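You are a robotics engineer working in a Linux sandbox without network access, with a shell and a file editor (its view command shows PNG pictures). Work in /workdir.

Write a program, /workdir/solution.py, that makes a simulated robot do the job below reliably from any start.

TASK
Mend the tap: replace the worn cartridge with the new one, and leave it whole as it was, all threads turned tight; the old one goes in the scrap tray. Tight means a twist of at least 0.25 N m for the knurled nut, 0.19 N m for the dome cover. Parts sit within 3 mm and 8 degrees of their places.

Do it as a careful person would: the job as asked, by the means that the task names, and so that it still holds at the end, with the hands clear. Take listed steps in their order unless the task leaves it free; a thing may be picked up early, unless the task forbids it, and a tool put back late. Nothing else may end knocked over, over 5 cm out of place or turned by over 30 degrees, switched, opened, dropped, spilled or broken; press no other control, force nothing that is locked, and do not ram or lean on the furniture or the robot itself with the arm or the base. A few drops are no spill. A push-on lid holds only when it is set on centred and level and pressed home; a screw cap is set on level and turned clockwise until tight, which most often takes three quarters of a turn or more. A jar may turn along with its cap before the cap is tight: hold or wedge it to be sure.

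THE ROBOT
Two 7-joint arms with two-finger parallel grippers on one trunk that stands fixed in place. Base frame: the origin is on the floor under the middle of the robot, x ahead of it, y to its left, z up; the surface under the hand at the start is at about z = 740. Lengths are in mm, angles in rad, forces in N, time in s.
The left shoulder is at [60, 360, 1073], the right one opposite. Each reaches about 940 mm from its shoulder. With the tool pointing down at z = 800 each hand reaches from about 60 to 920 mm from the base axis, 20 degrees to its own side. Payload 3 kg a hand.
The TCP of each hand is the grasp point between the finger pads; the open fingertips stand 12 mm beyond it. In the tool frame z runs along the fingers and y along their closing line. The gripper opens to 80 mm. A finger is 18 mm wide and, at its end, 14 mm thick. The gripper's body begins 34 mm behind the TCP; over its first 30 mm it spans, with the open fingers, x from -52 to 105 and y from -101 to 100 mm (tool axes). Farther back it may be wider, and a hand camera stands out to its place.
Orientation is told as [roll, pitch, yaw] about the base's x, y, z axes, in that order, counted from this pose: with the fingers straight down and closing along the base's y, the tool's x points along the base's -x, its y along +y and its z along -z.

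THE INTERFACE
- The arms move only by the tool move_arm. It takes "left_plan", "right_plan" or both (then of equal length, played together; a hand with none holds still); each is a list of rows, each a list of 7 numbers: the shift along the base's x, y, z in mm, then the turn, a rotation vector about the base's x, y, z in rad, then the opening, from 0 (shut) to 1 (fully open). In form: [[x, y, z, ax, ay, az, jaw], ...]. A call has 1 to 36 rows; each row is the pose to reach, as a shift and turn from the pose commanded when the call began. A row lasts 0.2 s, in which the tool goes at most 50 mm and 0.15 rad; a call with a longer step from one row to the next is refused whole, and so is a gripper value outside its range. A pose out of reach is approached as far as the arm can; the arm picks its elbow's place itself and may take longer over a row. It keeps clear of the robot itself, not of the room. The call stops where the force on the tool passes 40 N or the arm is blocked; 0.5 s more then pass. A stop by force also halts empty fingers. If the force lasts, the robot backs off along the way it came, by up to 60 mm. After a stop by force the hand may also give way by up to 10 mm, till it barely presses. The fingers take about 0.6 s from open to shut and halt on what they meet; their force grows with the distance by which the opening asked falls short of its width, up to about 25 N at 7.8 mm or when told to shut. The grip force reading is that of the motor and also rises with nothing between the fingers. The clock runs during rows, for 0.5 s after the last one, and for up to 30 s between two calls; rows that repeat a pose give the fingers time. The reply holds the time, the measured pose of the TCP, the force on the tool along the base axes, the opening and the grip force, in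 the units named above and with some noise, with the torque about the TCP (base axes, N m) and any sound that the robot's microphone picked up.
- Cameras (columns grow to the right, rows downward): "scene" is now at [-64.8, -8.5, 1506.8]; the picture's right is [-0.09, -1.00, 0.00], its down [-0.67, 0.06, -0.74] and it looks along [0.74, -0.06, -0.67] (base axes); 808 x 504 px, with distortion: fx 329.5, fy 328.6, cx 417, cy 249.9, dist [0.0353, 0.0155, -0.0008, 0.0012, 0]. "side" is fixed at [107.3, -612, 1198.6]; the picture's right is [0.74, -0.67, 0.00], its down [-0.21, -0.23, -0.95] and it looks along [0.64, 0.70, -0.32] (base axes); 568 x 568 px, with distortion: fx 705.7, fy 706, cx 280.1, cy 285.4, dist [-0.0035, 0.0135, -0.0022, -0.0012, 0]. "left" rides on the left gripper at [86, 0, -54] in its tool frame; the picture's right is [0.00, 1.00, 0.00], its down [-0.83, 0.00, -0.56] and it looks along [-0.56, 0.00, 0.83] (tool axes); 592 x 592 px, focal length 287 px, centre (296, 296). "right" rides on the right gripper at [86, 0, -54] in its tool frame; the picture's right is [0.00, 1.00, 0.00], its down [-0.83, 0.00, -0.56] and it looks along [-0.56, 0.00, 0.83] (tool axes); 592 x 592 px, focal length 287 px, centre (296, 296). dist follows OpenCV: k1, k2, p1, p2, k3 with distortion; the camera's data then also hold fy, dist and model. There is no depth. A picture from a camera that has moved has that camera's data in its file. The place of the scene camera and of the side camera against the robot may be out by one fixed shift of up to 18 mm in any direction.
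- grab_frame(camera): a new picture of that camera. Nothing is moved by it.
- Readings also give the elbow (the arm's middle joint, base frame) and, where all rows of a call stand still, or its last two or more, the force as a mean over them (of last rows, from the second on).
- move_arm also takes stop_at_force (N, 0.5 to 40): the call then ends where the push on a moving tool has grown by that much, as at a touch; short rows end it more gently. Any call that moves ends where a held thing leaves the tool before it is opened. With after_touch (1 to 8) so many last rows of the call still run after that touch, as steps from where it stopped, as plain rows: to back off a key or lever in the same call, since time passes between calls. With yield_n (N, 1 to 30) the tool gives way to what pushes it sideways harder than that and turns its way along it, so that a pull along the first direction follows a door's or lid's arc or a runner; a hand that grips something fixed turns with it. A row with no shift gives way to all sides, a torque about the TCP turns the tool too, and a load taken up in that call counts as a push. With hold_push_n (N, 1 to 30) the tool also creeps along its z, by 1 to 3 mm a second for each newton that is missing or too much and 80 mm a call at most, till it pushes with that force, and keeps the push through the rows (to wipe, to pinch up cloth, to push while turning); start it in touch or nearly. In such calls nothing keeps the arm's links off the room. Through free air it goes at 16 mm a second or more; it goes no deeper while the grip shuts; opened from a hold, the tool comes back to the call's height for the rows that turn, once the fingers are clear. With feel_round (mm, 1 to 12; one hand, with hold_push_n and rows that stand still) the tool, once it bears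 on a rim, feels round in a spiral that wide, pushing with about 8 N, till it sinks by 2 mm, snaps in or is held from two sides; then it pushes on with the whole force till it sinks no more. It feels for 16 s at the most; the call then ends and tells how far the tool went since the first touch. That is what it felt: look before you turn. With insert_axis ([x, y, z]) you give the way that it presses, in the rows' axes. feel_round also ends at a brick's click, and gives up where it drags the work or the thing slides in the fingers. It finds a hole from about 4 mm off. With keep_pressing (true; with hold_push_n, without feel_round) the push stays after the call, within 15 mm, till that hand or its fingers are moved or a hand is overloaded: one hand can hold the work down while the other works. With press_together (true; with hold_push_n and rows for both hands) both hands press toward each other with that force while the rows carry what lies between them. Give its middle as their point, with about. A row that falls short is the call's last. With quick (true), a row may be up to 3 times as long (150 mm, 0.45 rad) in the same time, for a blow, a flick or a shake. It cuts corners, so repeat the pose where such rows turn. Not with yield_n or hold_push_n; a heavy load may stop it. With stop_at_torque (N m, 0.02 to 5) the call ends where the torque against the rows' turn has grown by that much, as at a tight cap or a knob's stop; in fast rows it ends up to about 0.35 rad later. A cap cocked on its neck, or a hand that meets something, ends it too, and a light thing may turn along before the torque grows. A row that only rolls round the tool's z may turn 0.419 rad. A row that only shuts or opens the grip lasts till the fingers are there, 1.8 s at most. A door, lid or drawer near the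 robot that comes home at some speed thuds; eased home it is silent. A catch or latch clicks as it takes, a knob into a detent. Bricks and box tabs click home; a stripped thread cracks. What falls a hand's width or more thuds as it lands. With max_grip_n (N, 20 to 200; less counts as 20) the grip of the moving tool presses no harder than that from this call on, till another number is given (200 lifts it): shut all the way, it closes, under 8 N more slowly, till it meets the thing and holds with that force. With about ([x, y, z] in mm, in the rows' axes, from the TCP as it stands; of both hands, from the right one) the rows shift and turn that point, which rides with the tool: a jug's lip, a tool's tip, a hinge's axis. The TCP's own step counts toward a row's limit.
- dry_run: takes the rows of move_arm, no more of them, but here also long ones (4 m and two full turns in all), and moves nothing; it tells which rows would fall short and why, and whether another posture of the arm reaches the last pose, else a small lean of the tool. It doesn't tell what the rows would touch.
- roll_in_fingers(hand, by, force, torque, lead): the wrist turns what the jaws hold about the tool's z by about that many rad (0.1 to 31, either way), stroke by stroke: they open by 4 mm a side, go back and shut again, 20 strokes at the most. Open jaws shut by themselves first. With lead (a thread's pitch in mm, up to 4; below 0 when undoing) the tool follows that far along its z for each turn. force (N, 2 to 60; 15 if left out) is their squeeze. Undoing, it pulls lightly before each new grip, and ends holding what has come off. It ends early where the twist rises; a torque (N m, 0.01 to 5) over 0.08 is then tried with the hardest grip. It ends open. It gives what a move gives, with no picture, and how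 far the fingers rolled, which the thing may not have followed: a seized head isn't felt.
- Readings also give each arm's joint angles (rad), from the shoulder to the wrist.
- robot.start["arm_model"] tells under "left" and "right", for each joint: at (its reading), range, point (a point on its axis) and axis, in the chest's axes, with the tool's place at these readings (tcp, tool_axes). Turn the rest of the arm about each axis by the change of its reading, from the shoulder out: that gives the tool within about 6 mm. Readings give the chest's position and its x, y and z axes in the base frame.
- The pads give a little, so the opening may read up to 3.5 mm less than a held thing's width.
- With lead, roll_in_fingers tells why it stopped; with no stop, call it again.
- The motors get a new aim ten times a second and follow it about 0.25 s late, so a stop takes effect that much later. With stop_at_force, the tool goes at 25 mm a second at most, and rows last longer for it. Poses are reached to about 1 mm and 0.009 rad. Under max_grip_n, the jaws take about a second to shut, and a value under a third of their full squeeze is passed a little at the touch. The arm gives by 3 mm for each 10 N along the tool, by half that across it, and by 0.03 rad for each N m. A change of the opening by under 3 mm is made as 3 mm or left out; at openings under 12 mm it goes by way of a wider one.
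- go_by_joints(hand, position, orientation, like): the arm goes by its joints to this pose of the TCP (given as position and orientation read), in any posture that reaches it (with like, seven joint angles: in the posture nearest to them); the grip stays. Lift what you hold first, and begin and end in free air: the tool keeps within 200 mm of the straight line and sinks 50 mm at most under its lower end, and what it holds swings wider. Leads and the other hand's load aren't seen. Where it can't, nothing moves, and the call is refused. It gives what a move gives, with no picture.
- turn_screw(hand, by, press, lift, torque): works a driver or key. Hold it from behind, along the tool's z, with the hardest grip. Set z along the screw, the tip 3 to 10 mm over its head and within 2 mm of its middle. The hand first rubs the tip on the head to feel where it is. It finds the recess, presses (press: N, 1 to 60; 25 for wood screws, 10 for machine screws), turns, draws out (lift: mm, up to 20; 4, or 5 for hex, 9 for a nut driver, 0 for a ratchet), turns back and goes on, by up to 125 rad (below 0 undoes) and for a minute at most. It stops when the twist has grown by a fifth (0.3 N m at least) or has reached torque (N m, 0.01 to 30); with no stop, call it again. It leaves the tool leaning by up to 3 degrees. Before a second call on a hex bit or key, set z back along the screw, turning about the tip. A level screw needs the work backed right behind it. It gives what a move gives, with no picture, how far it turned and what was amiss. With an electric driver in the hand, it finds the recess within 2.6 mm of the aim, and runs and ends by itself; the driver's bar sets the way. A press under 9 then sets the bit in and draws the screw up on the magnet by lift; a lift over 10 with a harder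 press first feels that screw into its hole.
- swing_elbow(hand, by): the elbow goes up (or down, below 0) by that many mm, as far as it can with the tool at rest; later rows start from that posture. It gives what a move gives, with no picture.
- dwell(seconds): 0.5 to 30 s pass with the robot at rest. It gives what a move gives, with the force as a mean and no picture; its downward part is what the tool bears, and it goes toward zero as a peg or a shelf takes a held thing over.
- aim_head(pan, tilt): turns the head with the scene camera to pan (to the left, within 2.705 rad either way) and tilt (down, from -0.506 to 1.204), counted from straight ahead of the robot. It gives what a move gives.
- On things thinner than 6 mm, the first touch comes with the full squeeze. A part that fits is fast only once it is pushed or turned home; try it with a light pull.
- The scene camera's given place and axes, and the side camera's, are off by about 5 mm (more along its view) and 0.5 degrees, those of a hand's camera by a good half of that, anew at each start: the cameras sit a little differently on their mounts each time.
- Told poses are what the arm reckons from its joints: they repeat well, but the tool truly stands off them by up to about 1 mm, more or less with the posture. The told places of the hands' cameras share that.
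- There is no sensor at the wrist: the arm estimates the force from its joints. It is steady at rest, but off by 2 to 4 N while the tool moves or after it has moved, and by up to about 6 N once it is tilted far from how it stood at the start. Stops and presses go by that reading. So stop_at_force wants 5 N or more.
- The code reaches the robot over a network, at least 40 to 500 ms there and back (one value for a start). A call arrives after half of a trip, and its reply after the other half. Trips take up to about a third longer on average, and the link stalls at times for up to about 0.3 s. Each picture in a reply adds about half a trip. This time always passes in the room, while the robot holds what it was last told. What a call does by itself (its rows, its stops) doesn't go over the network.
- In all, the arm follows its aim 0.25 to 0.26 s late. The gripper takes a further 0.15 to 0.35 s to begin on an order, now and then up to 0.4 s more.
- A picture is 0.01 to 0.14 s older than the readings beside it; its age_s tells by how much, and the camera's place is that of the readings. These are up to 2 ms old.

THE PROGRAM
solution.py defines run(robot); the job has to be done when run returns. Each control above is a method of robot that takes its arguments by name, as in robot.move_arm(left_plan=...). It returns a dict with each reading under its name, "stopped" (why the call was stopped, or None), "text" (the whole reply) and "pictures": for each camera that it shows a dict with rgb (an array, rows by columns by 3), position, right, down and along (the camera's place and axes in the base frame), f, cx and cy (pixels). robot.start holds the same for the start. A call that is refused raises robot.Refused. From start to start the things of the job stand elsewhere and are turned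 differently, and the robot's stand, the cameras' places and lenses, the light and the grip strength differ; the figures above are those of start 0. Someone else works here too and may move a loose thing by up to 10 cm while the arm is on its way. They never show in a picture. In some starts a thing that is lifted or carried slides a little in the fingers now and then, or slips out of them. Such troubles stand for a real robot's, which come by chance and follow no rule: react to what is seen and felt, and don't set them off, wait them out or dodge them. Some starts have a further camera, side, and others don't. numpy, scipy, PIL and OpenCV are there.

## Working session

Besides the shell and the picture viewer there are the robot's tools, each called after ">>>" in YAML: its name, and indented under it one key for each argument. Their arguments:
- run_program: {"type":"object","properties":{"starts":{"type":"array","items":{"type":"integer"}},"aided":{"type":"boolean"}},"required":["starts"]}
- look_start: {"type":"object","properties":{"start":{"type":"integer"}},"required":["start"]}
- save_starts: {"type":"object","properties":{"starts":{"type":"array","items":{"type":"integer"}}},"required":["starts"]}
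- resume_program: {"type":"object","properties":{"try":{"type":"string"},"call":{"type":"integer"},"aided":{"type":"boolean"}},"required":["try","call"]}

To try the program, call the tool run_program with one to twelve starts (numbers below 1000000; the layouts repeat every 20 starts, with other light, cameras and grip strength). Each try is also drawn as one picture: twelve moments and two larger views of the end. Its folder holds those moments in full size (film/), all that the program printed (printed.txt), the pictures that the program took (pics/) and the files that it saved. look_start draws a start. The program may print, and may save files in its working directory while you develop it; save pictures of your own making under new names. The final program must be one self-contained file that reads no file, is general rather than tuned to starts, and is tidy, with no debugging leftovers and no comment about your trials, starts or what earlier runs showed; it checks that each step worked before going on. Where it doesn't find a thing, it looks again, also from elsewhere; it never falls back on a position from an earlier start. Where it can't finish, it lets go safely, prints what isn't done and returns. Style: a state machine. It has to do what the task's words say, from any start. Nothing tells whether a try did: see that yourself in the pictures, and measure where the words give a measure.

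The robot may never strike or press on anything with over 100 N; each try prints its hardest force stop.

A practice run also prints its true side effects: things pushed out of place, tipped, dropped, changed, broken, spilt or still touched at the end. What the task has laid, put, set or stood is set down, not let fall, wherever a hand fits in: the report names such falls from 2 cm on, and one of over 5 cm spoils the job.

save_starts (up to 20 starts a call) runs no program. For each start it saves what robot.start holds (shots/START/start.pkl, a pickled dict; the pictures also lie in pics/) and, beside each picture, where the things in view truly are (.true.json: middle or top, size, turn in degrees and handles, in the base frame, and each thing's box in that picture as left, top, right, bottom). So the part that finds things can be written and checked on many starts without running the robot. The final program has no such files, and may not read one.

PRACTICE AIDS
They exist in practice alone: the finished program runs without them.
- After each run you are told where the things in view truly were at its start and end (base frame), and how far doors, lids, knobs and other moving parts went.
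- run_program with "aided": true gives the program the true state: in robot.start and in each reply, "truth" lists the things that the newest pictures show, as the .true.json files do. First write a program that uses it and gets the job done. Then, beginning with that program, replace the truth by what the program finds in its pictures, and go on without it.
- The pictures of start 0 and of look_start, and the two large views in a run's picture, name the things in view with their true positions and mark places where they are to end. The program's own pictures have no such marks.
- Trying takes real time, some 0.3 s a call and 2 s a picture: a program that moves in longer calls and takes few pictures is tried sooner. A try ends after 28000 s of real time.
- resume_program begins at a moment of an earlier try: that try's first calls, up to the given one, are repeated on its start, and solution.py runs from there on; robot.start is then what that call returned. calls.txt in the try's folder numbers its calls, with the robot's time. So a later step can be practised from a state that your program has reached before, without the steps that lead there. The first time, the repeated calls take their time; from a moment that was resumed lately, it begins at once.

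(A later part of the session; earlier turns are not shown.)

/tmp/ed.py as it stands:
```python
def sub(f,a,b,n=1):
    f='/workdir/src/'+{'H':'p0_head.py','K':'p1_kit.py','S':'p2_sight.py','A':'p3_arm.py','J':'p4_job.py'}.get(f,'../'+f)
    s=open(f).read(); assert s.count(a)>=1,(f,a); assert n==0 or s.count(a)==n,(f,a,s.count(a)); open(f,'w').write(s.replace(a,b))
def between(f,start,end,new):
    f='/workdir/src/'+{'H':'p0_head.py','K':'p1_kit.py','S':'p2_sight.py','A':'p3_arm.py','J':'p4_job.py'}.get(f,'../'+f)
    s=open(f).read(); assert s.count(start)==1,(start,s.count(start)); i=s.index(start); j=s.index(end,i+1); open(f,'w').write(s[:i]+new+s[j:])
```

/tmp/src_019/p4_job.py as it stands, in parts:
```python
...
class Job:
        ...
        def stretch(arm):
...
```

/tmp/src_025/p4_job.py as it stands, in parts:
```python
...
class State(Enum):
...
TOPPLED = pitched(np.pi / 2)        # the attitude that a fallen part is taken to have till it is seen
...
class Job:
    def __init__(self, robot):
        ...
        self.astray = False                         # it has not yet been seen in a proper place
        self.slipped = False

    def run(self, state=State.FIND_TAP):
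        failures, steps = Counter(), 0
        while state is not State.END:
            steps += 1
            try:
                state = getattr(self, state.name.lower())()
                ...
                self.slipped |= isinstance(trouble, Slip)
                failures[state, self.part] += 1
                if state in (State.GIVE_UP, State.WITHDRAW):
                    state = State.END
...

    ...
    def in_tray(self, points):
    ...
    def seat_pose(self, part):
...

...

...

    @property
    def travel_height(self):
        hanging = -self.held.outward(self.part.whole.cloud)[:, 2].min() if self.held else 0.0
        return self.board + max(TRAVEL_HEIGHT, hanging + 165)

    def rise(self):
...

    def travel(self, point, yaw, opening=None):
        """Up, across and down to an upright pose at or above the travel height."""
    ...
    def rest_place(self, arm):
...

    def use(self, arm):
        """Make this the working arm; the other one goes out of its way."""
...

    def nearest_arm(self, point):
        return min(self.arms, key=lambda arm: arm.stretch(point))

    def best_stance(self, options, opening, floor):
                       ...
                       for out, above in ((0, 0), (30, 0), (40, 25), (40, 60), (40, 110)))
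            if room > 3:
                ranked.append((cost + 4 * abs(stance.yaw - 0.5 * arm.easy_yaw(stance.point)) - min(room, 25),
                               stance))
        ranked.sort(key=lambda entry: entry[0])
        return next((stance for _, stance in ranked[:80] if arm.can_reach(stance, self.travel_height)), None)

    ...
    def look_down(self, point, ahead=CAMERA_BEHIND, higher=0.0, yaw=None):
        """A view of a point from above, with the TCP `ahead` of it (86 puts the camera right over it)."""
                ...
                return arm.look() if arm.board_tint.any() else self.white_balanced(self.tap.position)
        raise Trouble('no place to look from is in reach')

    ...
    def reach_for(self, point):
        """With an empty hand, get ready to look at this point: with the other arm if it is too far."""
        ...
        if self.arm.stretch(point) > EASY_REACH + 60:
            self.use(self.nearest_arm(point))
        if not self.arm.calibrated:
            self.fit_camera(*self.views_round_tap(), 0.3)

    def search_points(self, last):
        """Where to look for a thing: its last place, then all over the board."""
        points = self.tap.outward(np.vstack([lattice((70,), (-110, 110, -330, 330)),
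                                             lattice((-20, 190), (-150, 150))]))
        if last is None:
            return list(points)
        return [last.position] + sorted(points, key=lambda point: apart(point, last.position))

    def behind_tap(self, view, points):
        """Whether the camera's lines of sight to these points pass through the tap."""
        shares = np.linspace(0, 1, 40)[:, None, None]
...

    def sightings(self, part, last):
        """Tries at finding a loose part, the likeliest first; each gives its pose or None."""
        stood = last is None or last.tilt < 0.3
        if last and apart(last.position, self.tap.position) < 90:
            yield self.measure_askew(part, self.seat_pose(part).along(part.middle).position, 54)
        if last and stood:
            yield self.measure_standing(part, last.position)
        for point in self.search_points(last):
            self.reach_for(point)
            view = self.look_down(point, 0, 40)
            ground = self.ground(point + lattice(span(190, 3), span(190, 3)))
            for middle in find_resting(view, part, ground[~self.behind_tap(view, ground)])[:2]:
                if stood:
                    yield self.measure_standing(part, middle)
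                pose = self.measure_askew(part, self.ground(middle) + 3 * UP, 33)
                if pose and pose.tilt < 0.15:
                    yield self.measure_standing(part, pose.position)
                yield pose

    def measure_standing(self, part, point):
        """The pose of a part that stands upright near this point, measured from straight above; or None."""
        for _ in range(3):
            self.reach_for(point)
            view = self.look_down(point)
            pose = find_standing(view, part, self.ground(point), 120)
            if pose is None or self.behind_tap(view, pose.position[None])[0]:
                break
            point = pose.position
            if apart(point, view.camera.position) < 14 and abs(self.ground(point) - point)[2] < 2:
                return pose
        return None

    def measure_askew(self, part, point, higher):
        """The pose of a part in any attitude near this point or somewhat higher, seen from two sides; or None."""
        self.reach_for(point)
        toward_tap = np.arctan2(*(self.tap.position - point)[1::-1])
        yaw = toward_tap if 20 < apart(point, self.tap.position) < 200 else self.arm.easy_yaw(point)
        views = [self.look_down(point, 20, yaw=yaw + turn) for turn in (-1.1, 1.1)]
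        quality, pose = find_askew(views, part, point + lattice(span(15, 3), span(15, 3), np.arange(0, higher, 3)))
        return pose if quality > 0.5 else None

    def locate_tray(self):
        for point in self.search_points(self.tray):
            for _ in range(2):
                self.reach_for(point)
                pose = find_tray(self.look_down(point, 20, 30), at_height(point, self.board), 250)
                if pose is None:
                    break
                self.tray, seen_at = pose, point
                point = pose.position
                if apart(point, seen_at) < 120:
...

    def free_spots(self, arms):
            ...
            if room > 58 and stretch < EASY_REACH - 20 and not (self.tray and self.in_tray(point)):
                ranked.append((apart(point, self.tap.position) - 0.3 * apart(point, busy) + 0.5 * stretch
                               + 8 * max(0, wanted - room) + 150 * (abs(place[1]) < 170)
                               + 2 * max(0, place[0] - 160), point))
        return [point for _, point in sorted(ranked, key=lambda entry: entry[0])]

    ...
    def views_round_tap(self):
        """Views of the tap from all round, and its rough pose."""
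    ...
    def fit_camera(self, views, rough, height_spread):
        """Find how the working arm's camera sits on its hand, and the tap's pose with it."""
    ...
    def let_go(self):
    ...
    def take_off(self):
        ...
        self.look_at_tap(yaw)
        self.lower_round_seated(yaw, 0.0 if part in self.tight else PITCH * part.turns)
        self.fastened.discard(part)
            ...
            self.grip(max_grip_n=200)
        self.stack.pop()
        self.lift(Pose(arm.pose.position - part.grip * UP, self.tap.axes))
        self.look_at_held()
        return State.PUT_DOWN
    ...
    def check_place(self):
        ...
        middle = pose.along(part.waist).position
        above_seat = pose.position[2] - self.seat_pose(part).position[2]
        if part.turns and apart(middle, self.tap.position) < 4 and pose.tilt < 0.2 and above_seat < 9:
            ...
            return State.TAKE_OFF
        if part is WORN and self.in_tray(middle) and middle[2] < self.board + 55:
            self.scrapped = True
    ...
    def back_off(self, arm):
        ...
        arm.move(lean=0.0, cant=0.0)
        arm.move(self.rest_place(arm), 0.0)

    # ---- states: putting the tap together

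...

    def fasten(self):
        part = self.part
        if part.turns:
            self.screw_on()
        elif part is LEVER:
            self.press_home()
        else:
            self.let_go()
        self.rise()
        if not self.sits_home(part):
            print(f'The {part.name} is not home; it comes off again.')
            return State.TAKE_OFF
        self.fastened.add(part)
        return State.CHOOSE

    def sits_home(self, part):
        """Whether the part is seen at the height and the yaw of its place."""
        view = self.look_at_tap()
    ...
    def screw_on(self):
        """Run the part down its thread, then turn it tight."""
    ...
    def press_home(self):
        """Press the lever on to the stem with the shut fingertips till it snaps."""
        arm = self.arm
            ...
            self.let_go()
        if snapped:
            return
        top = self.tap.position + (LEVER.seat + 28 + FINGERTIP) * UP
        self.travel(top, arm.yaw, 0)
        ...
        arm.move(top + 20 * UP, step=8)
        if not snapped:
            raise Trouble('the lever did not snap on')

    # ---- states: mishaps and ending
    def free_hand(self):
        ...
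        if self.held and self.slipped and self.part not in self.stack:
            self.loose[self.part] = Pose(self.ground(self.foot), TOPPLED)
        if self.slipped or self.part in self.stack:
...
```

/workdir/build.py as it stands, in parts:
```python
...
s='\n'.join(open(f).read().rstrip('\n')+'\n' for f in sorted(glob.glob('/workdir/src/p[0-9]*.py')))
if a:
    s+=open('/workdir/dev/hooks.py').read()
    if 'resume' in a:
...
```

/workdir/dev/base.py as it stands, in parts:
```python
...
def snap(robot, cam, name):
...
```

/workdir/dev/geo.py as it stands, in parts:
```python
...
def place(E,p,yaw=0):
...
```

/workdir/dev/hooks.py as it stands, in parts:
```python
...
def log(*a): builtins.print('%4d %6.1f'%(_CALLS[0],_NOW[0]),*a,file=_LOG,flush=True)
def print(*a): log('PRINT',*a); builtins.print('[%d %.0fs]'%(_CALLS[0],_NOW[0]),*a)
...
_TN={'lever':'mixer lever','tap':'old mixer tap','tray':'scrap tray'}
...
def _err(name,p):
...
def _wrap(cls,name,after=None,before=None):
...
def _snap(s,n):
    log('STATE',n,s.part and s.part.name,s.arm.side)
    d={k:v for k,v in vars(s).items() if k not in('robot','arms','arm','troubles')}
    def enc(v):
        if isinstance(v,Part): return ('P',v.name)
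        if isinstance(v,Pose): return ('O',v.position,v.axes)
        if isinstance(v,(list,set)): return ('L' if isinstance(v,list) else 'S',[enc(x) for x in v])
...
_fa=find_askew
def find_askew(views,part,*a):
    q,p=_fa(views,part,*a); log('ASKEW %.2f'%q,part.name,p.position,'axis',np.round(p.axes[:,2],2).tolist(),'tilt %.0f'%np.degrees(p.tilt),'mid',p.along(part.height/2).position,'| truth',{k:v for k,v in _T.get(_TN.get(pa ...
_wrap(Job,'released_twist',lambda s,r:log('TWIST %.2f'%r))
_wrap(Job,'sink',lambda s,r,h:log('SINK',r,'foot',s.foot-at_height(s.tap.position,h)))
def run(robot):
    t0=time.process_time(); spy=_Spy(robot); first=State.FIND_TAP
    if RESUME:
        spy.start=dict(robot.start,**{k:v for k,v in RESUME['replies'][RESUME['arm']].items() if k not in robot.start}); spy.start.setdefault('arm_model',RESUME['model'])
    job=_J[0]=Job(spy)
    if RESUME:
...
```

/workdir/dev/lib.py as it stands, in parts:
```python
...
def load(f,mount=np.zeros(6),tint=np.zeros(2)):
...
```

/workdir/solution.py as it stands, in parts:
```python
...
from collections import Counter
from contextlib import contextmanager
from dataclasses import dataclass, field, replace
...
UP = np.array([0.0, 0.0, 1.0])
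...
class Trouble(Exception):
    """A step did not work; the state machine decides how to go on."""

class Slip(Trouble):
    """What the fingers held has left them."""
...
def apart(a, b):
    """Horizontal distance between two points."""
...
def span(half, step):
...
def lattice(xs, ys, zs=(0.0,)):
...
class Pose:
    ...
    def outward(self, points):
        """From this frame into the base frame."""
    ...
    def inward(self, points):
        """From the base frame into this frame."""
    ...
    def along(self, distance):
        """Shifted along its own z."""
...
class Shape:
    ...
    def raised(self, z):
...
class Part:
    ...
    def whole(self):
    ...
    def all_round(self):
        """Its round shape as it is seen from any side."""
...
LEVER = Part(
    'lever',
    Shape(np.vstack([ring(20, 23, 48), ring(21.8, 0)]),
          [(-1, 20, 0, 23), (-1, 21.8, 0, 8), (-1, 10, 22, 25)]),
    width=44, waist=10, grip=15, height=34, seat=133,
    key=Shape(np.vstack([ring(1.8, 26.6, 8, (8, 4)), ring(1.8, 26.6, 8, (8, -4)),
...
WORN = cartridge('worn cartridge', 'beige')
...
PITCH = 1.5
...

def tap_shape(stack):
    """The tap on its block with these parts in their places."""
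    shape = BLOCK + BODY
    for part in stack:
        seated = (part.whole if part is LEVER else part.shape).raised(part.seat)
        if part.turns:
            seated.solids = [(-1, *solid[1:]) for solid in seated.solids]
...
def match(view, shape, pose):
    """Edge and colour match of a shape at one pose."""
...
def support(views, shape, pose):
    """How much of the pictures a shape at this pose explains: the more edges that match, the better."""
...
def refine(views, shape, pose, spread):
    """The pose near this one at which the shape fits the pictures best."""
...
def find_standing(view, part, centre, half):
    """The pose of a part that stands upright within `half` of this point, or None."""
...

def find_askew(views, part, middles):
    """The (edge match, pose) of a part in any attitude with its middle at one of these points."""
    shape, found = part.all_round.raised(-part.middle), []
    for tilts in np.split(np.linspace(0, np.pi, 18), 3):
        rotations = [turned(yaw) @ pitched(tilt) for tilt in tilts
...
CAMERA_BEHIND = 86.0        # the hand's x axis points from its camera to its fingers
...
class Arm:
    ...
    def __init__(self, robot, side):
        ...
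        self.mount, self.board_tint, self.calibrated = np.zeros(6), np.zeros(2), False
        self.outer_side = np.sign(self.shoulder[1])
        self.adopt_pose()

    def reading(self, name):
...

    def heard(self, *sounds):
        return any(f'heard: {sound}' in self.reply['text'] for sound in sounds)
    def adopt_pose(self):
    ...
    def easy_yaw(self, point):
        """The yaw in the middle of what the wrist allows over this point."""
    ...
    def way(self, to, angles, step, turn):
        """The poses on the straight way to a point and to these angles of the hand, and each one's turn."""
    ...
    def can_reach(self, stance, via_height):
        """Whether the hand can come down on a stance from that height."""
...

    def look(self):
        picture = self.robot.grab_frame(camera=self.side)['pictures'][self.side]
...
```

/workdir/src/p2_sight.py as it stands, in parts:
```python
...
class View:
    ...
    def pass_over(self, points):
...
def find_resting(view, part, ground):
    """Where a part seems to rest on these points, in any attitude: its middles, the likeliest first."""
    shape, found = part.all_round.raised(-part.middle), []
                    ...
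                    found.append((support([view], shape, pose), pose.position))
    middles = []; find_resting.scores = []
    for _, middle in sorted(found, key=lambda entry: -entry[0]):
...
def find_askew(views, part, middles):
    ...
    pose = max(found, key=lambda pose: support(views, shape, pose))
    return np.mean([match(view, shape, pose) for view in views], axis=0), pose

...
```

```bash
cd /workdir && cat > /tmp/t8.py <<'E'
import pickle,glob,sys,numpy as np
np.set_printoptions(precision=2,suppress=True,linewidth=170)
m=pickle.load(open('/workdir/shots/0/start.pkl','rb'))['arm_model']['left']; print(np.array(m['range']).T); print(np.array(m['axis']).T); print(np.array(m['point']).T)
for run in sys.argv[1:]:
    print(run); last=None
    for f in sorted(glob.glob('/workdir/runs/%s/s[0-9]*.pkl'%run),key=lambda f:int(f.split('/s')[-1][:-4])):
        d=pickle.load(open(f,'rb')); s=['left','right'][d['arm']]; r=d['replies'][d['arm']]; j=np.array(r[s+'_joint angles'])
        if last is None or abs(j-last)[:3].max()>0.25: print(f[-7:-4],d['state'][:8].ljust(8),s[0],np.array(r[s+'_position']).round(),j,np.array(r[s+'_elbow']).round()); last=j
E
python /tmp/t8.py 025_start16 025_start18; grep -h "meet the robot\|out of reach" runs/019_*/log.txt runs/025_*/log.txt | cut -c1-20,150-330 | awk '{$1="";$2="";print}' | grep -o "(row.*" | cut -c1-70 | sort | uniq -c; grep -c "out of reach" runs/019_*/log.txt runs/025_*/log.txt | grep -v ":0"
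```

```text
[[-2.86 -1.73 -2.86  0.1  -2.86 -0.58 -3.65]
 [ 2.86  1.73  2.86  3.04  2.86  3.12  2.08]]
[[ 0.    0.11  0.2   0.21 -0.94  0.21  0.  ]
 [ 0.    0.99 -0.02  0.98  0.2   0.98 -0.  ]
 [-1.    0.   -0.98  0.02  0.29  0.    1.  ]]
[[ 60.   60.   -3.   75.9 458.7 458.7 544.7]
 [360.  360.  366.9 349.4 266.9 266.9 248.8]
 [  0.    0.  309.6 326.  295.6 295.6 188.5]]
025_start16
000 FIND_TAP l [ 482.  270. 1167.] [ 0.07 -0.41  0.12  2.24  0.05  1.31  0.17] [   9.  354. 1396.]
004 MEASURE  l [ 537.   96. 1063.] [ 0.18  0.    0.33  2.09 -0.    1.05  0.51] [ 133.  320. 1389.]
026 FIND_KIT l [381. 276. 794.] [-1.27 -0.75  1.89  2.77  1.47  0.71 -1.31] [  66.  113. 1287.]
045 TAKE_OFF l [ 456. -195.  982.] [-1.28 -1.02  1.82  1.55  0.99  1.37 -0.16] [  57.   69. 1222.]
061 PUT_DOWN l [540.  95. 923.] [-1.82 -0.48  2.17  2.05  0.78  1.15 -2.53] [ 173.  196. 1332.]
068 RECOVER  l [381. 276. 946.] [-2.24  0.81  2.09  3.03 -0.94  0.51 -0.05] [ -10.  562. 1320.]
083 PICK_UP  l [362. 234. 953.] [-2.06  0.65  2.36  2.88 -0.6   0.86  0.73] [  43.  515. 1360.]
107 HAND_OVE l [342. 237. 786.] [-0.4   0.2   0.56  2.89 -0.94  0.15  0.17] [ 199.  370. 1368.]
127 PUT_DOWN r [394. 290. 972.] [ 1.19  0.67 -0.13  1.34  0.09  1.13  0.27] [ 167. -122. 1269.]
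196 PUT_DOWN l [540.  94. 924.] [ 0.23  0.21  0.28  2.22 -0.09  0.72  0.47] [ 196.  305. 1365.]
208 CHECK_PL l [440. 354. 952.] [ 0.05 -0.31 -0.03  2.75 -0.02  0.7  -1.37] [  41.  364. 1399.]
267 PUT_DOWN l [540.  95. 922.] [ 0.56  0.21 -0.06  2.22  0.02  0.71  0.4 ] [ 186.  286. 1365.]
293 PUT_DOWN r [540.  95. 926.] [ 1.36  0.62 -0.7   1.74  0.48  0.96 -0.28] [ 162. -141. 1293.]
301 RECOVER  r [ 440. -185.  894.] [ 1.35 -0.08 -0.94  2.67 -0.13  0.53  0.32] [ 130. -353. 1392.]
317 PICK_UP  r [ 383. -123.  952.] [ 1.68 -0.5  -1.1   2.66 -0.62  0.83 -1.22] [ 146. -470. 1368.]
333 SEAT     l [419. -61. 816.] [ 0.59  0.46  0.26  2.2  -0.23  0.51 -0.37] [ 225.  224. 1320.]
347 PICK_UP  l [570. 158. 952.] [0.36 0.15 0.02 2.2  0.   0.79 1.51] [ 182.  313. 1372.]
359 SEAT     l [542. 291. 778.] [ 0.16  0.42 -0.02  2.42  0.02  0.3  -0.27] [ 263.  328. 1327.]
449 PICK_UP  l [489.  48. 952.] [-0.01  0.13  0.64  2.27 -0.12  0.77 -1.68] [ 168.  312. 1377.]
456 RECOVER  l [442. 354. 798.] [-0.41  0.21  0.35  2.75 -0.35  0.2  -1.13] [ 202.  391. 1366.]
457 PICK_UP  l [442. 354. 952.] [-0.47 -0.35  0.52  2.74  0.26  0.72 -1.57] [  43.  305. 1394.]
472 SEAT     l [503. 323. 779.] [-0.46  0.41  0.43  2.52 -0.6   0.3   0.53] [ 250.  415. 1333.]
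484 FASTEN   l [541.  96. 874.] [-0.29  0.44  0.79  2.21 -0.5   0.68  0.76] [ 256.  358. 1334.]
536 SEAT     l [380. 276. 779.] [-0.47  0.27  0.49  2.82 -0.95  0.15  0.35] [ 214.  394. 1359.]
546 FASTEN   l [541.  95. 901.] [ 0.1   0.27  0.4   2.22 -0.17  0.68 -3.12] [ 214.  312. 1357.]
561 WITHDRAW l [484. 136. 952.] [ 0.05 -0.03  0.44  2.44  0.02  0.73 -3.27] [ 124.  322. 1391.]
025_start18
000 FIND_TAP l [ 584.  346. 1070.] [ 0.03 -0.07 -0.01  2.15  0.    1.06  0.02] [ 121.  359. 1394.]
004 MEASURE  l [ 688.  192. 1062.] [ 0.17  0.32  0.1   1.66 -0.04  1.16  0.28] [ 234.  321. 1347.]
026 FIND_KIT l [529. 375. 794.] [-0.5   0.39  0.4   2.47 -0.45  0.34 -0.11] [ 241.  423. 1337.]
048 TAKE_OFF l [ 636. -119.  983.] [ 0.37  0.81  0.51  1.18 -0.38  1.25  1.67] [ 304.  222. 1240.]
076 PUT_DOWN l [690. 197. 924.] [-0.42  0.75  0.76  1.58 -0.22  1.2  -2.09] [ 320.  413. 1264.]
089 CHECK_PL l [529. 375. 953.] [-0.69 -0.13  0.64  2.58  0.62  0.55 -1.37] [ 111.  338. 1395.]
092 TAKE_OFF l [590. 314. 952.] [-0.64  0.15  0.73  2.26 -0.14  0.78 -0.62] [ 180.  380. 1376.]
136 RECOVER  l [690. 195. 904.] [-0.07  0.53  0.36  1.81 -0.24  0.84  0.57] [ 289.  347. 1306.]
170 CHECK_PL l [627. 375. 953.] [-0.24  0.21  0.21  2.13 -0.06  0.81 -0.39] [ 204.  377. 1365.]
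236 PUT_DOWN l [689. 197. 922.] [ 0.24  0.47  0.01  1.81 -0.01  0.86  0.42] [ 270.  307. 1317.]
248 CHECK_PL l [567. 455. 952.] [-0.21  0.07  0.03  2.32 -0.01  0.75 -1.58] [ 163.  380. 1382.]
261 RECOVER  l [689. 196. 899.] [ 0.22  0.51  0.04  1.81 -0.03  0.83  0.03] [ 280.  308. 1309.]
284 RECOVER  l [641. 367. 952.] [ 0.12  0.24 -0.13  2.08  0.05  0.82 -0.13] [ 215.  353. 1360.]
303 RECOVER  l [533. 376. 952.] [ 0.07 -0.04 -0.1   2.46 -0.01  0.72  0.3 ] [ 129.  364. 1392.]
345 RECOVER  l [630. 356. 952.] [ 0.4   0.23 -0.41  2.12  0.12  0.81 -0.07] [ 207.  333. 1363.]
451 PICK_UP  l [690.  17. 953.] [ 1.12  0.84 -0.87  1.42  0.67  1.19  1.28] [ 236.  143. 1243.]
473 CHECK_PL r [666.   7. 952.] [ 0.3   0.63  0.3   1.49 -0.21  1.05 -1.75] [ 291. -261. 1281.]
544 CHECK_PL l [622.  87. 992.] [ 2.48 -1.1  -1.61  1.79 -1.11  1.44 -1.26] [ 333.  470. 1214.]
      3 (row 1: the arm would meet the robot's body; s"]
runs/025_start16/log.txt:3
```

```bash
cd /workdir && cat > /tmp/e4.py <<'E'
exec(open('/tmp/ed.py').read())
sub('H','from contextlib import contextmanager','from contextlib import contextmanager, suppress')
sub('H','''class Slip(Trouble):''','''class OutOfSight(Trouble):
    """No camera can be brought over a place."""


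class Slip(Trouble):''')
sub('K','''def tap_shape(stack):
    """The tap on its block with these parts in their places."""''','''def tap_shape(stack, proud=0.0):
    """The tap on its block with these parts in their places, the topmost so much too high."""''')
sub('K','''.raised(part.seat)
''','''.raised(part.seat + proud * (part is stack[-1]))
''')
sub('S','''in any attitude: its middles, the likeliest first."""''','''in any attitude: pairs of support and middle."""''')
between('S','''    middles = []; find_resting''','def find_askew(','''    leads = []
    for lead in sorted(found, key=lambda lead: -lead[0]):
        if all(apart(lead[1], middle) > 25 for _, middle in leads):
            leads.append(lead)
    return leads


def best_lead(leads, tried):
    """The untried one of these middles that has the most support from all views, or None."""
    fresh = [middle for _, middle in leads if all(apart(middle, other) > 15 for other in tried)]
    return max(fresh, default=None,
               key=lambda middle: sum(weight for weight, other in leads if apart(middle, other) < 15))


def find_seated(views, part, stack, tap):
    """The pose of a part if the tap looks more as if it sat squarely on top than not; else None."""
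    tap = refine(views, tap_shape([]), tap, [1, 1, 0, 0, 0, 0.01])
    best, proud = max((support(views, tap_shape(stack + [part], proud), tap), proud) for proud in range(12))
    return tap.along(part.seat + proud) if best > support(views, tap_shape(stack), tap) + 30 else None


''')
sub('A','''        self.outer_side = np.sign(self.shoulder[1])
''','''        self.outer_side = np.sign(self.shoulder[1])
        self.easy_posture = self.reading('joint angles')
''')
sub('A','''    def heard(self''','''    @property
    def upper_arm_roll(self):
        return abs(self.reading('joint angles')[2])

    def heard(self''')
sub('A','''    def look(self):''','''    def untwist(self):
        """Take an easy posture with the hand where it is."""
        with suppress(self.robot.Refused):
            self.reply = self.robot.go_by_joints(
                hand=self.side, position=self.reading('position').tolist(),
                orientation=self.reading('orientation').tolist(), like=self.easy_posture.tolist())
        self.adopt_pose()

    def look(self):''')
between('J','''    def use(self, arm):''','''    def nearest_arm''','''    def park(self):
        """Take the empty hand to its resting place, and the arm to an easy posture."""
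        self.travel(self.rest_place(self.arm), 0.0)
        if self.arm.upper_arm_roll > 0.6:
            self.arm.untwist()

    def use(self, arm):
        """Make this the working arm; the other one goes out of its way."""
        for other in self.arms:
            if other is not arm and apart(other.aim.position, self.rest_place(other)) > 10:
                self.arm = other
                self.park()
        self.arm = arm

''')
sub('J','''            if room > 3:
                ranked.append((cost + 4''','''            if room > 3:
                cost += 60 * sum(apart(stance.point, other.point) < 30 and abs(stance.yaw - other.yaw) < 0.6
                                 for other in self.bad_stances)
                ranked.append((cost + 4''')
sub('J','''        return next((stance for _, stance in ranked[:80] if arm.can_reach(stance, self.travel_height)), None)''','''        self.stance = next((stance for _, stance in ranked[:80] if arm.can_reach(stance, self.travel_height)), None)
        return self.stance''')
sub('J','''        self.slipped = False

    def run''','''        self.proud = 0.0                            # how high it stands if it fell back on the tap
        self.slipped = False
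        self.stance, self.bad_stances = None, []    # that of this step, and those that led to trouble

    def run''')
sub('J','''            steps += 1
            try:''','''            steps, self.stance = steps + 1, None
            try:''')
sub('J','''                failures[state, self.part] += 1
''','''                if self.stance and not self.slipped:
                    self.bad_stances.append(self.stance)
                failures[state, self.part] += 1
''')
sub('J',"raise Trouble('no place to look from is in reach')","raise OutOfSight('no place to look from is in reach')")
sub('J','''            self.use(self.nearest_arm(point))
        if not self.arm.calibrated:
            self.fit_camera(*self.views_round_tap(), 0.3)
''','''            self.use(self.nearest_arm(point))
        if not self.arm.calibrated:
            self.fit_camera(*self.views_round_tap(), 0.3)
        if self.arm.upper_arm_roll > 1.25:
            self.park()

    def look_for(self, part, point, ahead, higher=0.0, yaw=None):
        """A view of a point in which the other loose parts are blotted out."""
        view = self.look_down(point, ahead, higher, yaw)
        for other, pose in self.loose.items():
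            if other is not part:
                view.pass_over(pose.outward(other.whole.cloud))
        return view
''')
between('J','''    def sightings(self''','''    def locate_tray''','''    def sightings(self, part, last):
        """Tries at finding a loose part, the likeliest first; each gives its pose or None."""
        stood = last is None or last.tilt < 0.3
        if last and apart(last.position, self.tap.position) < 90:
            yield self.measure_on_tap(part)
        if last:
            with suppress(OutOfSight):
                yield self.measure_at(part, last.along(part.middle).position, stood)
        leads, tried = [], []
        for point in self.search_points(last):
            with suppress(OutOfSight):
                self.reach_for(point)
                view = self.look_for(part, point, 0, 40)
                ground = self.ground(point + lattice(span(188, 4), span(188, 4)))
                leads += find_resting(view, part, ground[~self.behind_tap(view, ground)])
                for middle in islice(iter(lambda: best_lead(leads, tried), None), 2):
                    tried.append(middle)
                    yield self.measure_at(part, middle, stood)

    def measure_at(self, part, middle, stood):
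        """The pose of a part with its middle near this point, or None.  `stood` tells that it is likely upright."""
        pose = stood and self.measure_standing(part, middle)
        if pose:
            return pose
        pose = self.fit_askew(part, self.two_views(part, middle), middle, 15)
        return pose and pose.tilt < 0.25 and self.measure_standing(part, pose.position) or pose

    def measure_standing(self, part, point):
        """The pose of a part that stands upright near this point, measured from straight above; or None."""
        for _ in range(3):
            self.reach_for(point)
            view = self.look_for(part, point, CAMERA_BEHIND)
            pose = find_standing(view, part, self.ground(point), 120)
            if pose is None or self.behind_tap(view, pose.position[None])[0]:
                break
            point = pose.position
            if apart(point, view.camera.position) < 14 and abs(self.ground(point) - point)[2] < 2:
                return pose
        return None

    def two_views(self, part, point):
        """Views of a point from two sides, both clear of the tap."""
        self.reach_for(point)
        toward_tap = np.arctan2(*(self.tap.position - point)[1::-1])
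        yaw = toward_tap if 20 < apart(point, self.tap.position) < 200 else self.arm.easy_yaw(point)
        return [self.look_for(part, point, 20, yaw=yaw + turn) for turn in (-1.1, 1.1)]

    def measure_on_tap(self, part):
        """The pose of a part that has fallen back on to the tap, squarely or not; or None."""
        views = self.two_views(part, self.tap.position)
        pose = part is not LEVER and find_seated(views, part, self.stack, self.tap)
        if pose:
            return pose
        pose = find_askew(views, part, self.seat_pose(part).along(part.middle + 27).position, 27)
        return None if pose and self.is_seated(part, pose) else pose

    def is_seated(self, part, pose):
        """Whether a part at this pose sits on the tap as it would just before it is fastened."""
        x, y, z = self.seat_pose(part).inward(pose.position)
        return part is not LEVER and np.hypot(x, y) < 4 and z < 12 and pose.tilt < 0.15

''')
sub('J','''        pose = self.fit_askew(part, self.two_views(part, middle), middle, 15)
        return pose and pose.tilt < 0.25 and self.measure_standing(part, pose.position) or pose
''','''        pose = find_askew(self.two_views(part, middle), part, middle, 15)
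        if pose and pose.tilt < 0.25:
            return self.measure_standing(part, pose.position) or pose
        return pose
''')
sub('J','''                for middle in islice(iter(lambda: best_lead(leads, tried), None), 2):
                    tried.append(middle)
                    yield self.measure_at(part, middle, stood)
''','''            for _ in range(2):
                middle = best_lead(leads, tried)
                if middle is not None:
                    tried.append(middle)
                    with suppress(OutOfSight):
                        yield self.measure_at(part, middle, stood)
''')
sub('S','''def find_askew(views, part, middles):
    """The (match, pose) of a part in any attitude with its middle at one of these points."""
    shape, found = part.all_round.raised(-part.middle), []
''','''def find_askew(views, part, middle, height_play):
    """The pose of a part in any attitude with its middle near this point, or None."""
    shape, found = part.all_round.raised(-part.middle), []
    middles = middle + lattice(span(15, 3), span(15, 3), span(height_play, 3))
''')
sub('S','''    return np.mean([match(view, shape, pose) for view in views], axis=0), pose''','''    edges, colour = np.mean([match(view, shape, pose) for view in views], axis=0)
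    find_askew.last = edges, colour, pose
    return pose if edges > 0.48 and colour > 0.3 else None''')
between('J','''        above_seat = pose.position[2] - self.seat_pose''','''        if part is WORN and self.in_tray(middle)''','''        if self.is_seated(part, pose):
            del self.loose[part]
            self.stack.append(part)
            self.proud = pose.position[2] - self.seat_pose(part).position[2] - PITCH * part.turns
        el''')
sub('J','''        el        if part is WORN''','''        elif part is WORN''')
sub('J','''0.0 if part in self.tight else PITCH * part.turns)''','''0.0 if part in self.tight else PITCH * part.turns + self.proud)''')
sub('J','''        self.stack.pop()
''','''        self.stack.pop()
        self.proud = 0.0
''')
sub('J','''        self.fastened.add(part)
''','''        self.fastened.add(part)
        self.proud = 0.0
''')
sub('J','''Pose(self.ground(self.foot), TOPPLED)''','''Pose(self.ground(self.foot) + 18 * UP, TOPPLED).along(-self.part.middle)''')
sub('J','''- 0.3 * apart(point, busy) + 0.5 * stretch
''','''- 0.3 * apart(point, busy) + 0.5 * stretch
                               + 1.5 * max(0, 460 - min(arm.stretch(point) for arm in arms))
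''')
between('J','''    def fasten(self):''','''    def sits_home''','''    def fasten(self):
        part, caught = self.part, True
        if part.turns:
            self.screw_on()
        elif part is LEVER:
            caught = self.press_home()
        else:
            self.let_go()
        self.rise()
        if not (caught and self.sits_home(part)):
            print(f'The {part.name} is not home; it comes off again.')
            return State.TAKE_OFF
        self.fastened.add(part)
        self.proud = 0.0
        return State.CHOOSE

''')
sub('J','''with the shut fingertips till it snaps."""''','''with the shut fingertips; True if it is heard to snap."""''')
sub('J','''        if snapped:
            return
''','''        if snapped:
            return True
''')
sub('J','''        if not snapped:
            raise Trouble('the lever did not snap on')
''','''        return snapped
''')
sub('J','''        arm.move(self.rest_place(arm), 0.0)
''','''        arm.move(self.rest_place(arm), 0.0)
        arm.untwist()
''')
between('dev/hooks.py','def find_askew(views','_wrap(Job,\'released_twist\'','''def find_askew(views,part,*a):
    r=_fa(views,part,*a); q,c,p=find_askew.last; log('ASKEW %.2f %.2f'%(q,c),part.name,'tilt %.0f'%np.degrees(p.tilt),'mid',p.along(part.height/2).position,'| truth',*[v for k,v in _T.get(_TN.get(part.name,part.name),{}).items() if k in('centre','tilt')]); return r
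_fr=find_resting; _fs=find_seated
def find_resting(view,part,*a):
    r=_fr(view,part,*a); log('LEADS',[(round(w),*m[:2].round().astype(int).tolist()) for w,m in r[:4]],'| truth',_T.get(_TN.get(part.name,part.name),{}).get('centre')); return r
def find_seated(views,part,*a):
    r=_fs(views,part,*a); log('SEATED',part.name,_err(part.name,r)); return r
_wrap(Arm,'untwist',lambda s,r:log('UNTWIST',s.side,s.reading('joint angles')),lambda s:log('TWISTED',s.side,s.reading('joint angles')))
''')
sub('dev/hooks.py',"""        if isinstance(v,Pose): return""","""        if isinstance(v,Stance): return ('V',None)
        if isinstance(v,Pose): return""")
sub('dev/hooks.py',"'arms','arm','troubles')","'arms','arm','bad_stances')")
E
python /tmp/e4.py && python build.py dev && python -c "
import runpy; runpy.run_path('/workdir/solution.py')" && rm -f log.txt; sed -n '/def check_place/,/def grips/p' src/p4_job.py; cat dev/x3.py
```

```text
2043 lines
    def check_place(self):
        """See where a part has come to rest that was put down or has slipped."""
        part = self.part
        if part is WORN and apart(self.loose[part].position, self.tray.position) < 150:
            self.locate_tray()
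        pose = self.locate(part)
        middle = pose.along(part.waist).position
        if self.is_seated(part, pose):
            del self.loose[part]
            self.stack.append(part)
            self.proud = pose.position[2] - self.seat_pose(part).position[2] - PITCH * part.turns
        elif part is WORN and self.in_tray(middle) and middle[2] < self.board + 55:
            self.scrapped = True
        elif not self.stands_on_board(pose):
            return State.PICK_UP
        self.astray = False
        return State.CHOOSE

    def grips(self, pose, opening, floor):
def _exp(job,first):
    job.tight={NUT,DOME}
    Job.choose=lambda s: State.CHECK_PLACE if s.astray else State.END
    f=Job.back_off
    def bo(s,arm):
        job.robot.grab_frame(camera='scene'); job.robot.grab_frame(camera='left'); job.robot.grab_frame(camera='right'); f(s,arm)
    Job.back_off=bo
    return first
EXPERIMENT=_exp
```

```bash
cd /workdir && python build.py dev exp dev/x5.py
```

```text
2066 lines
```

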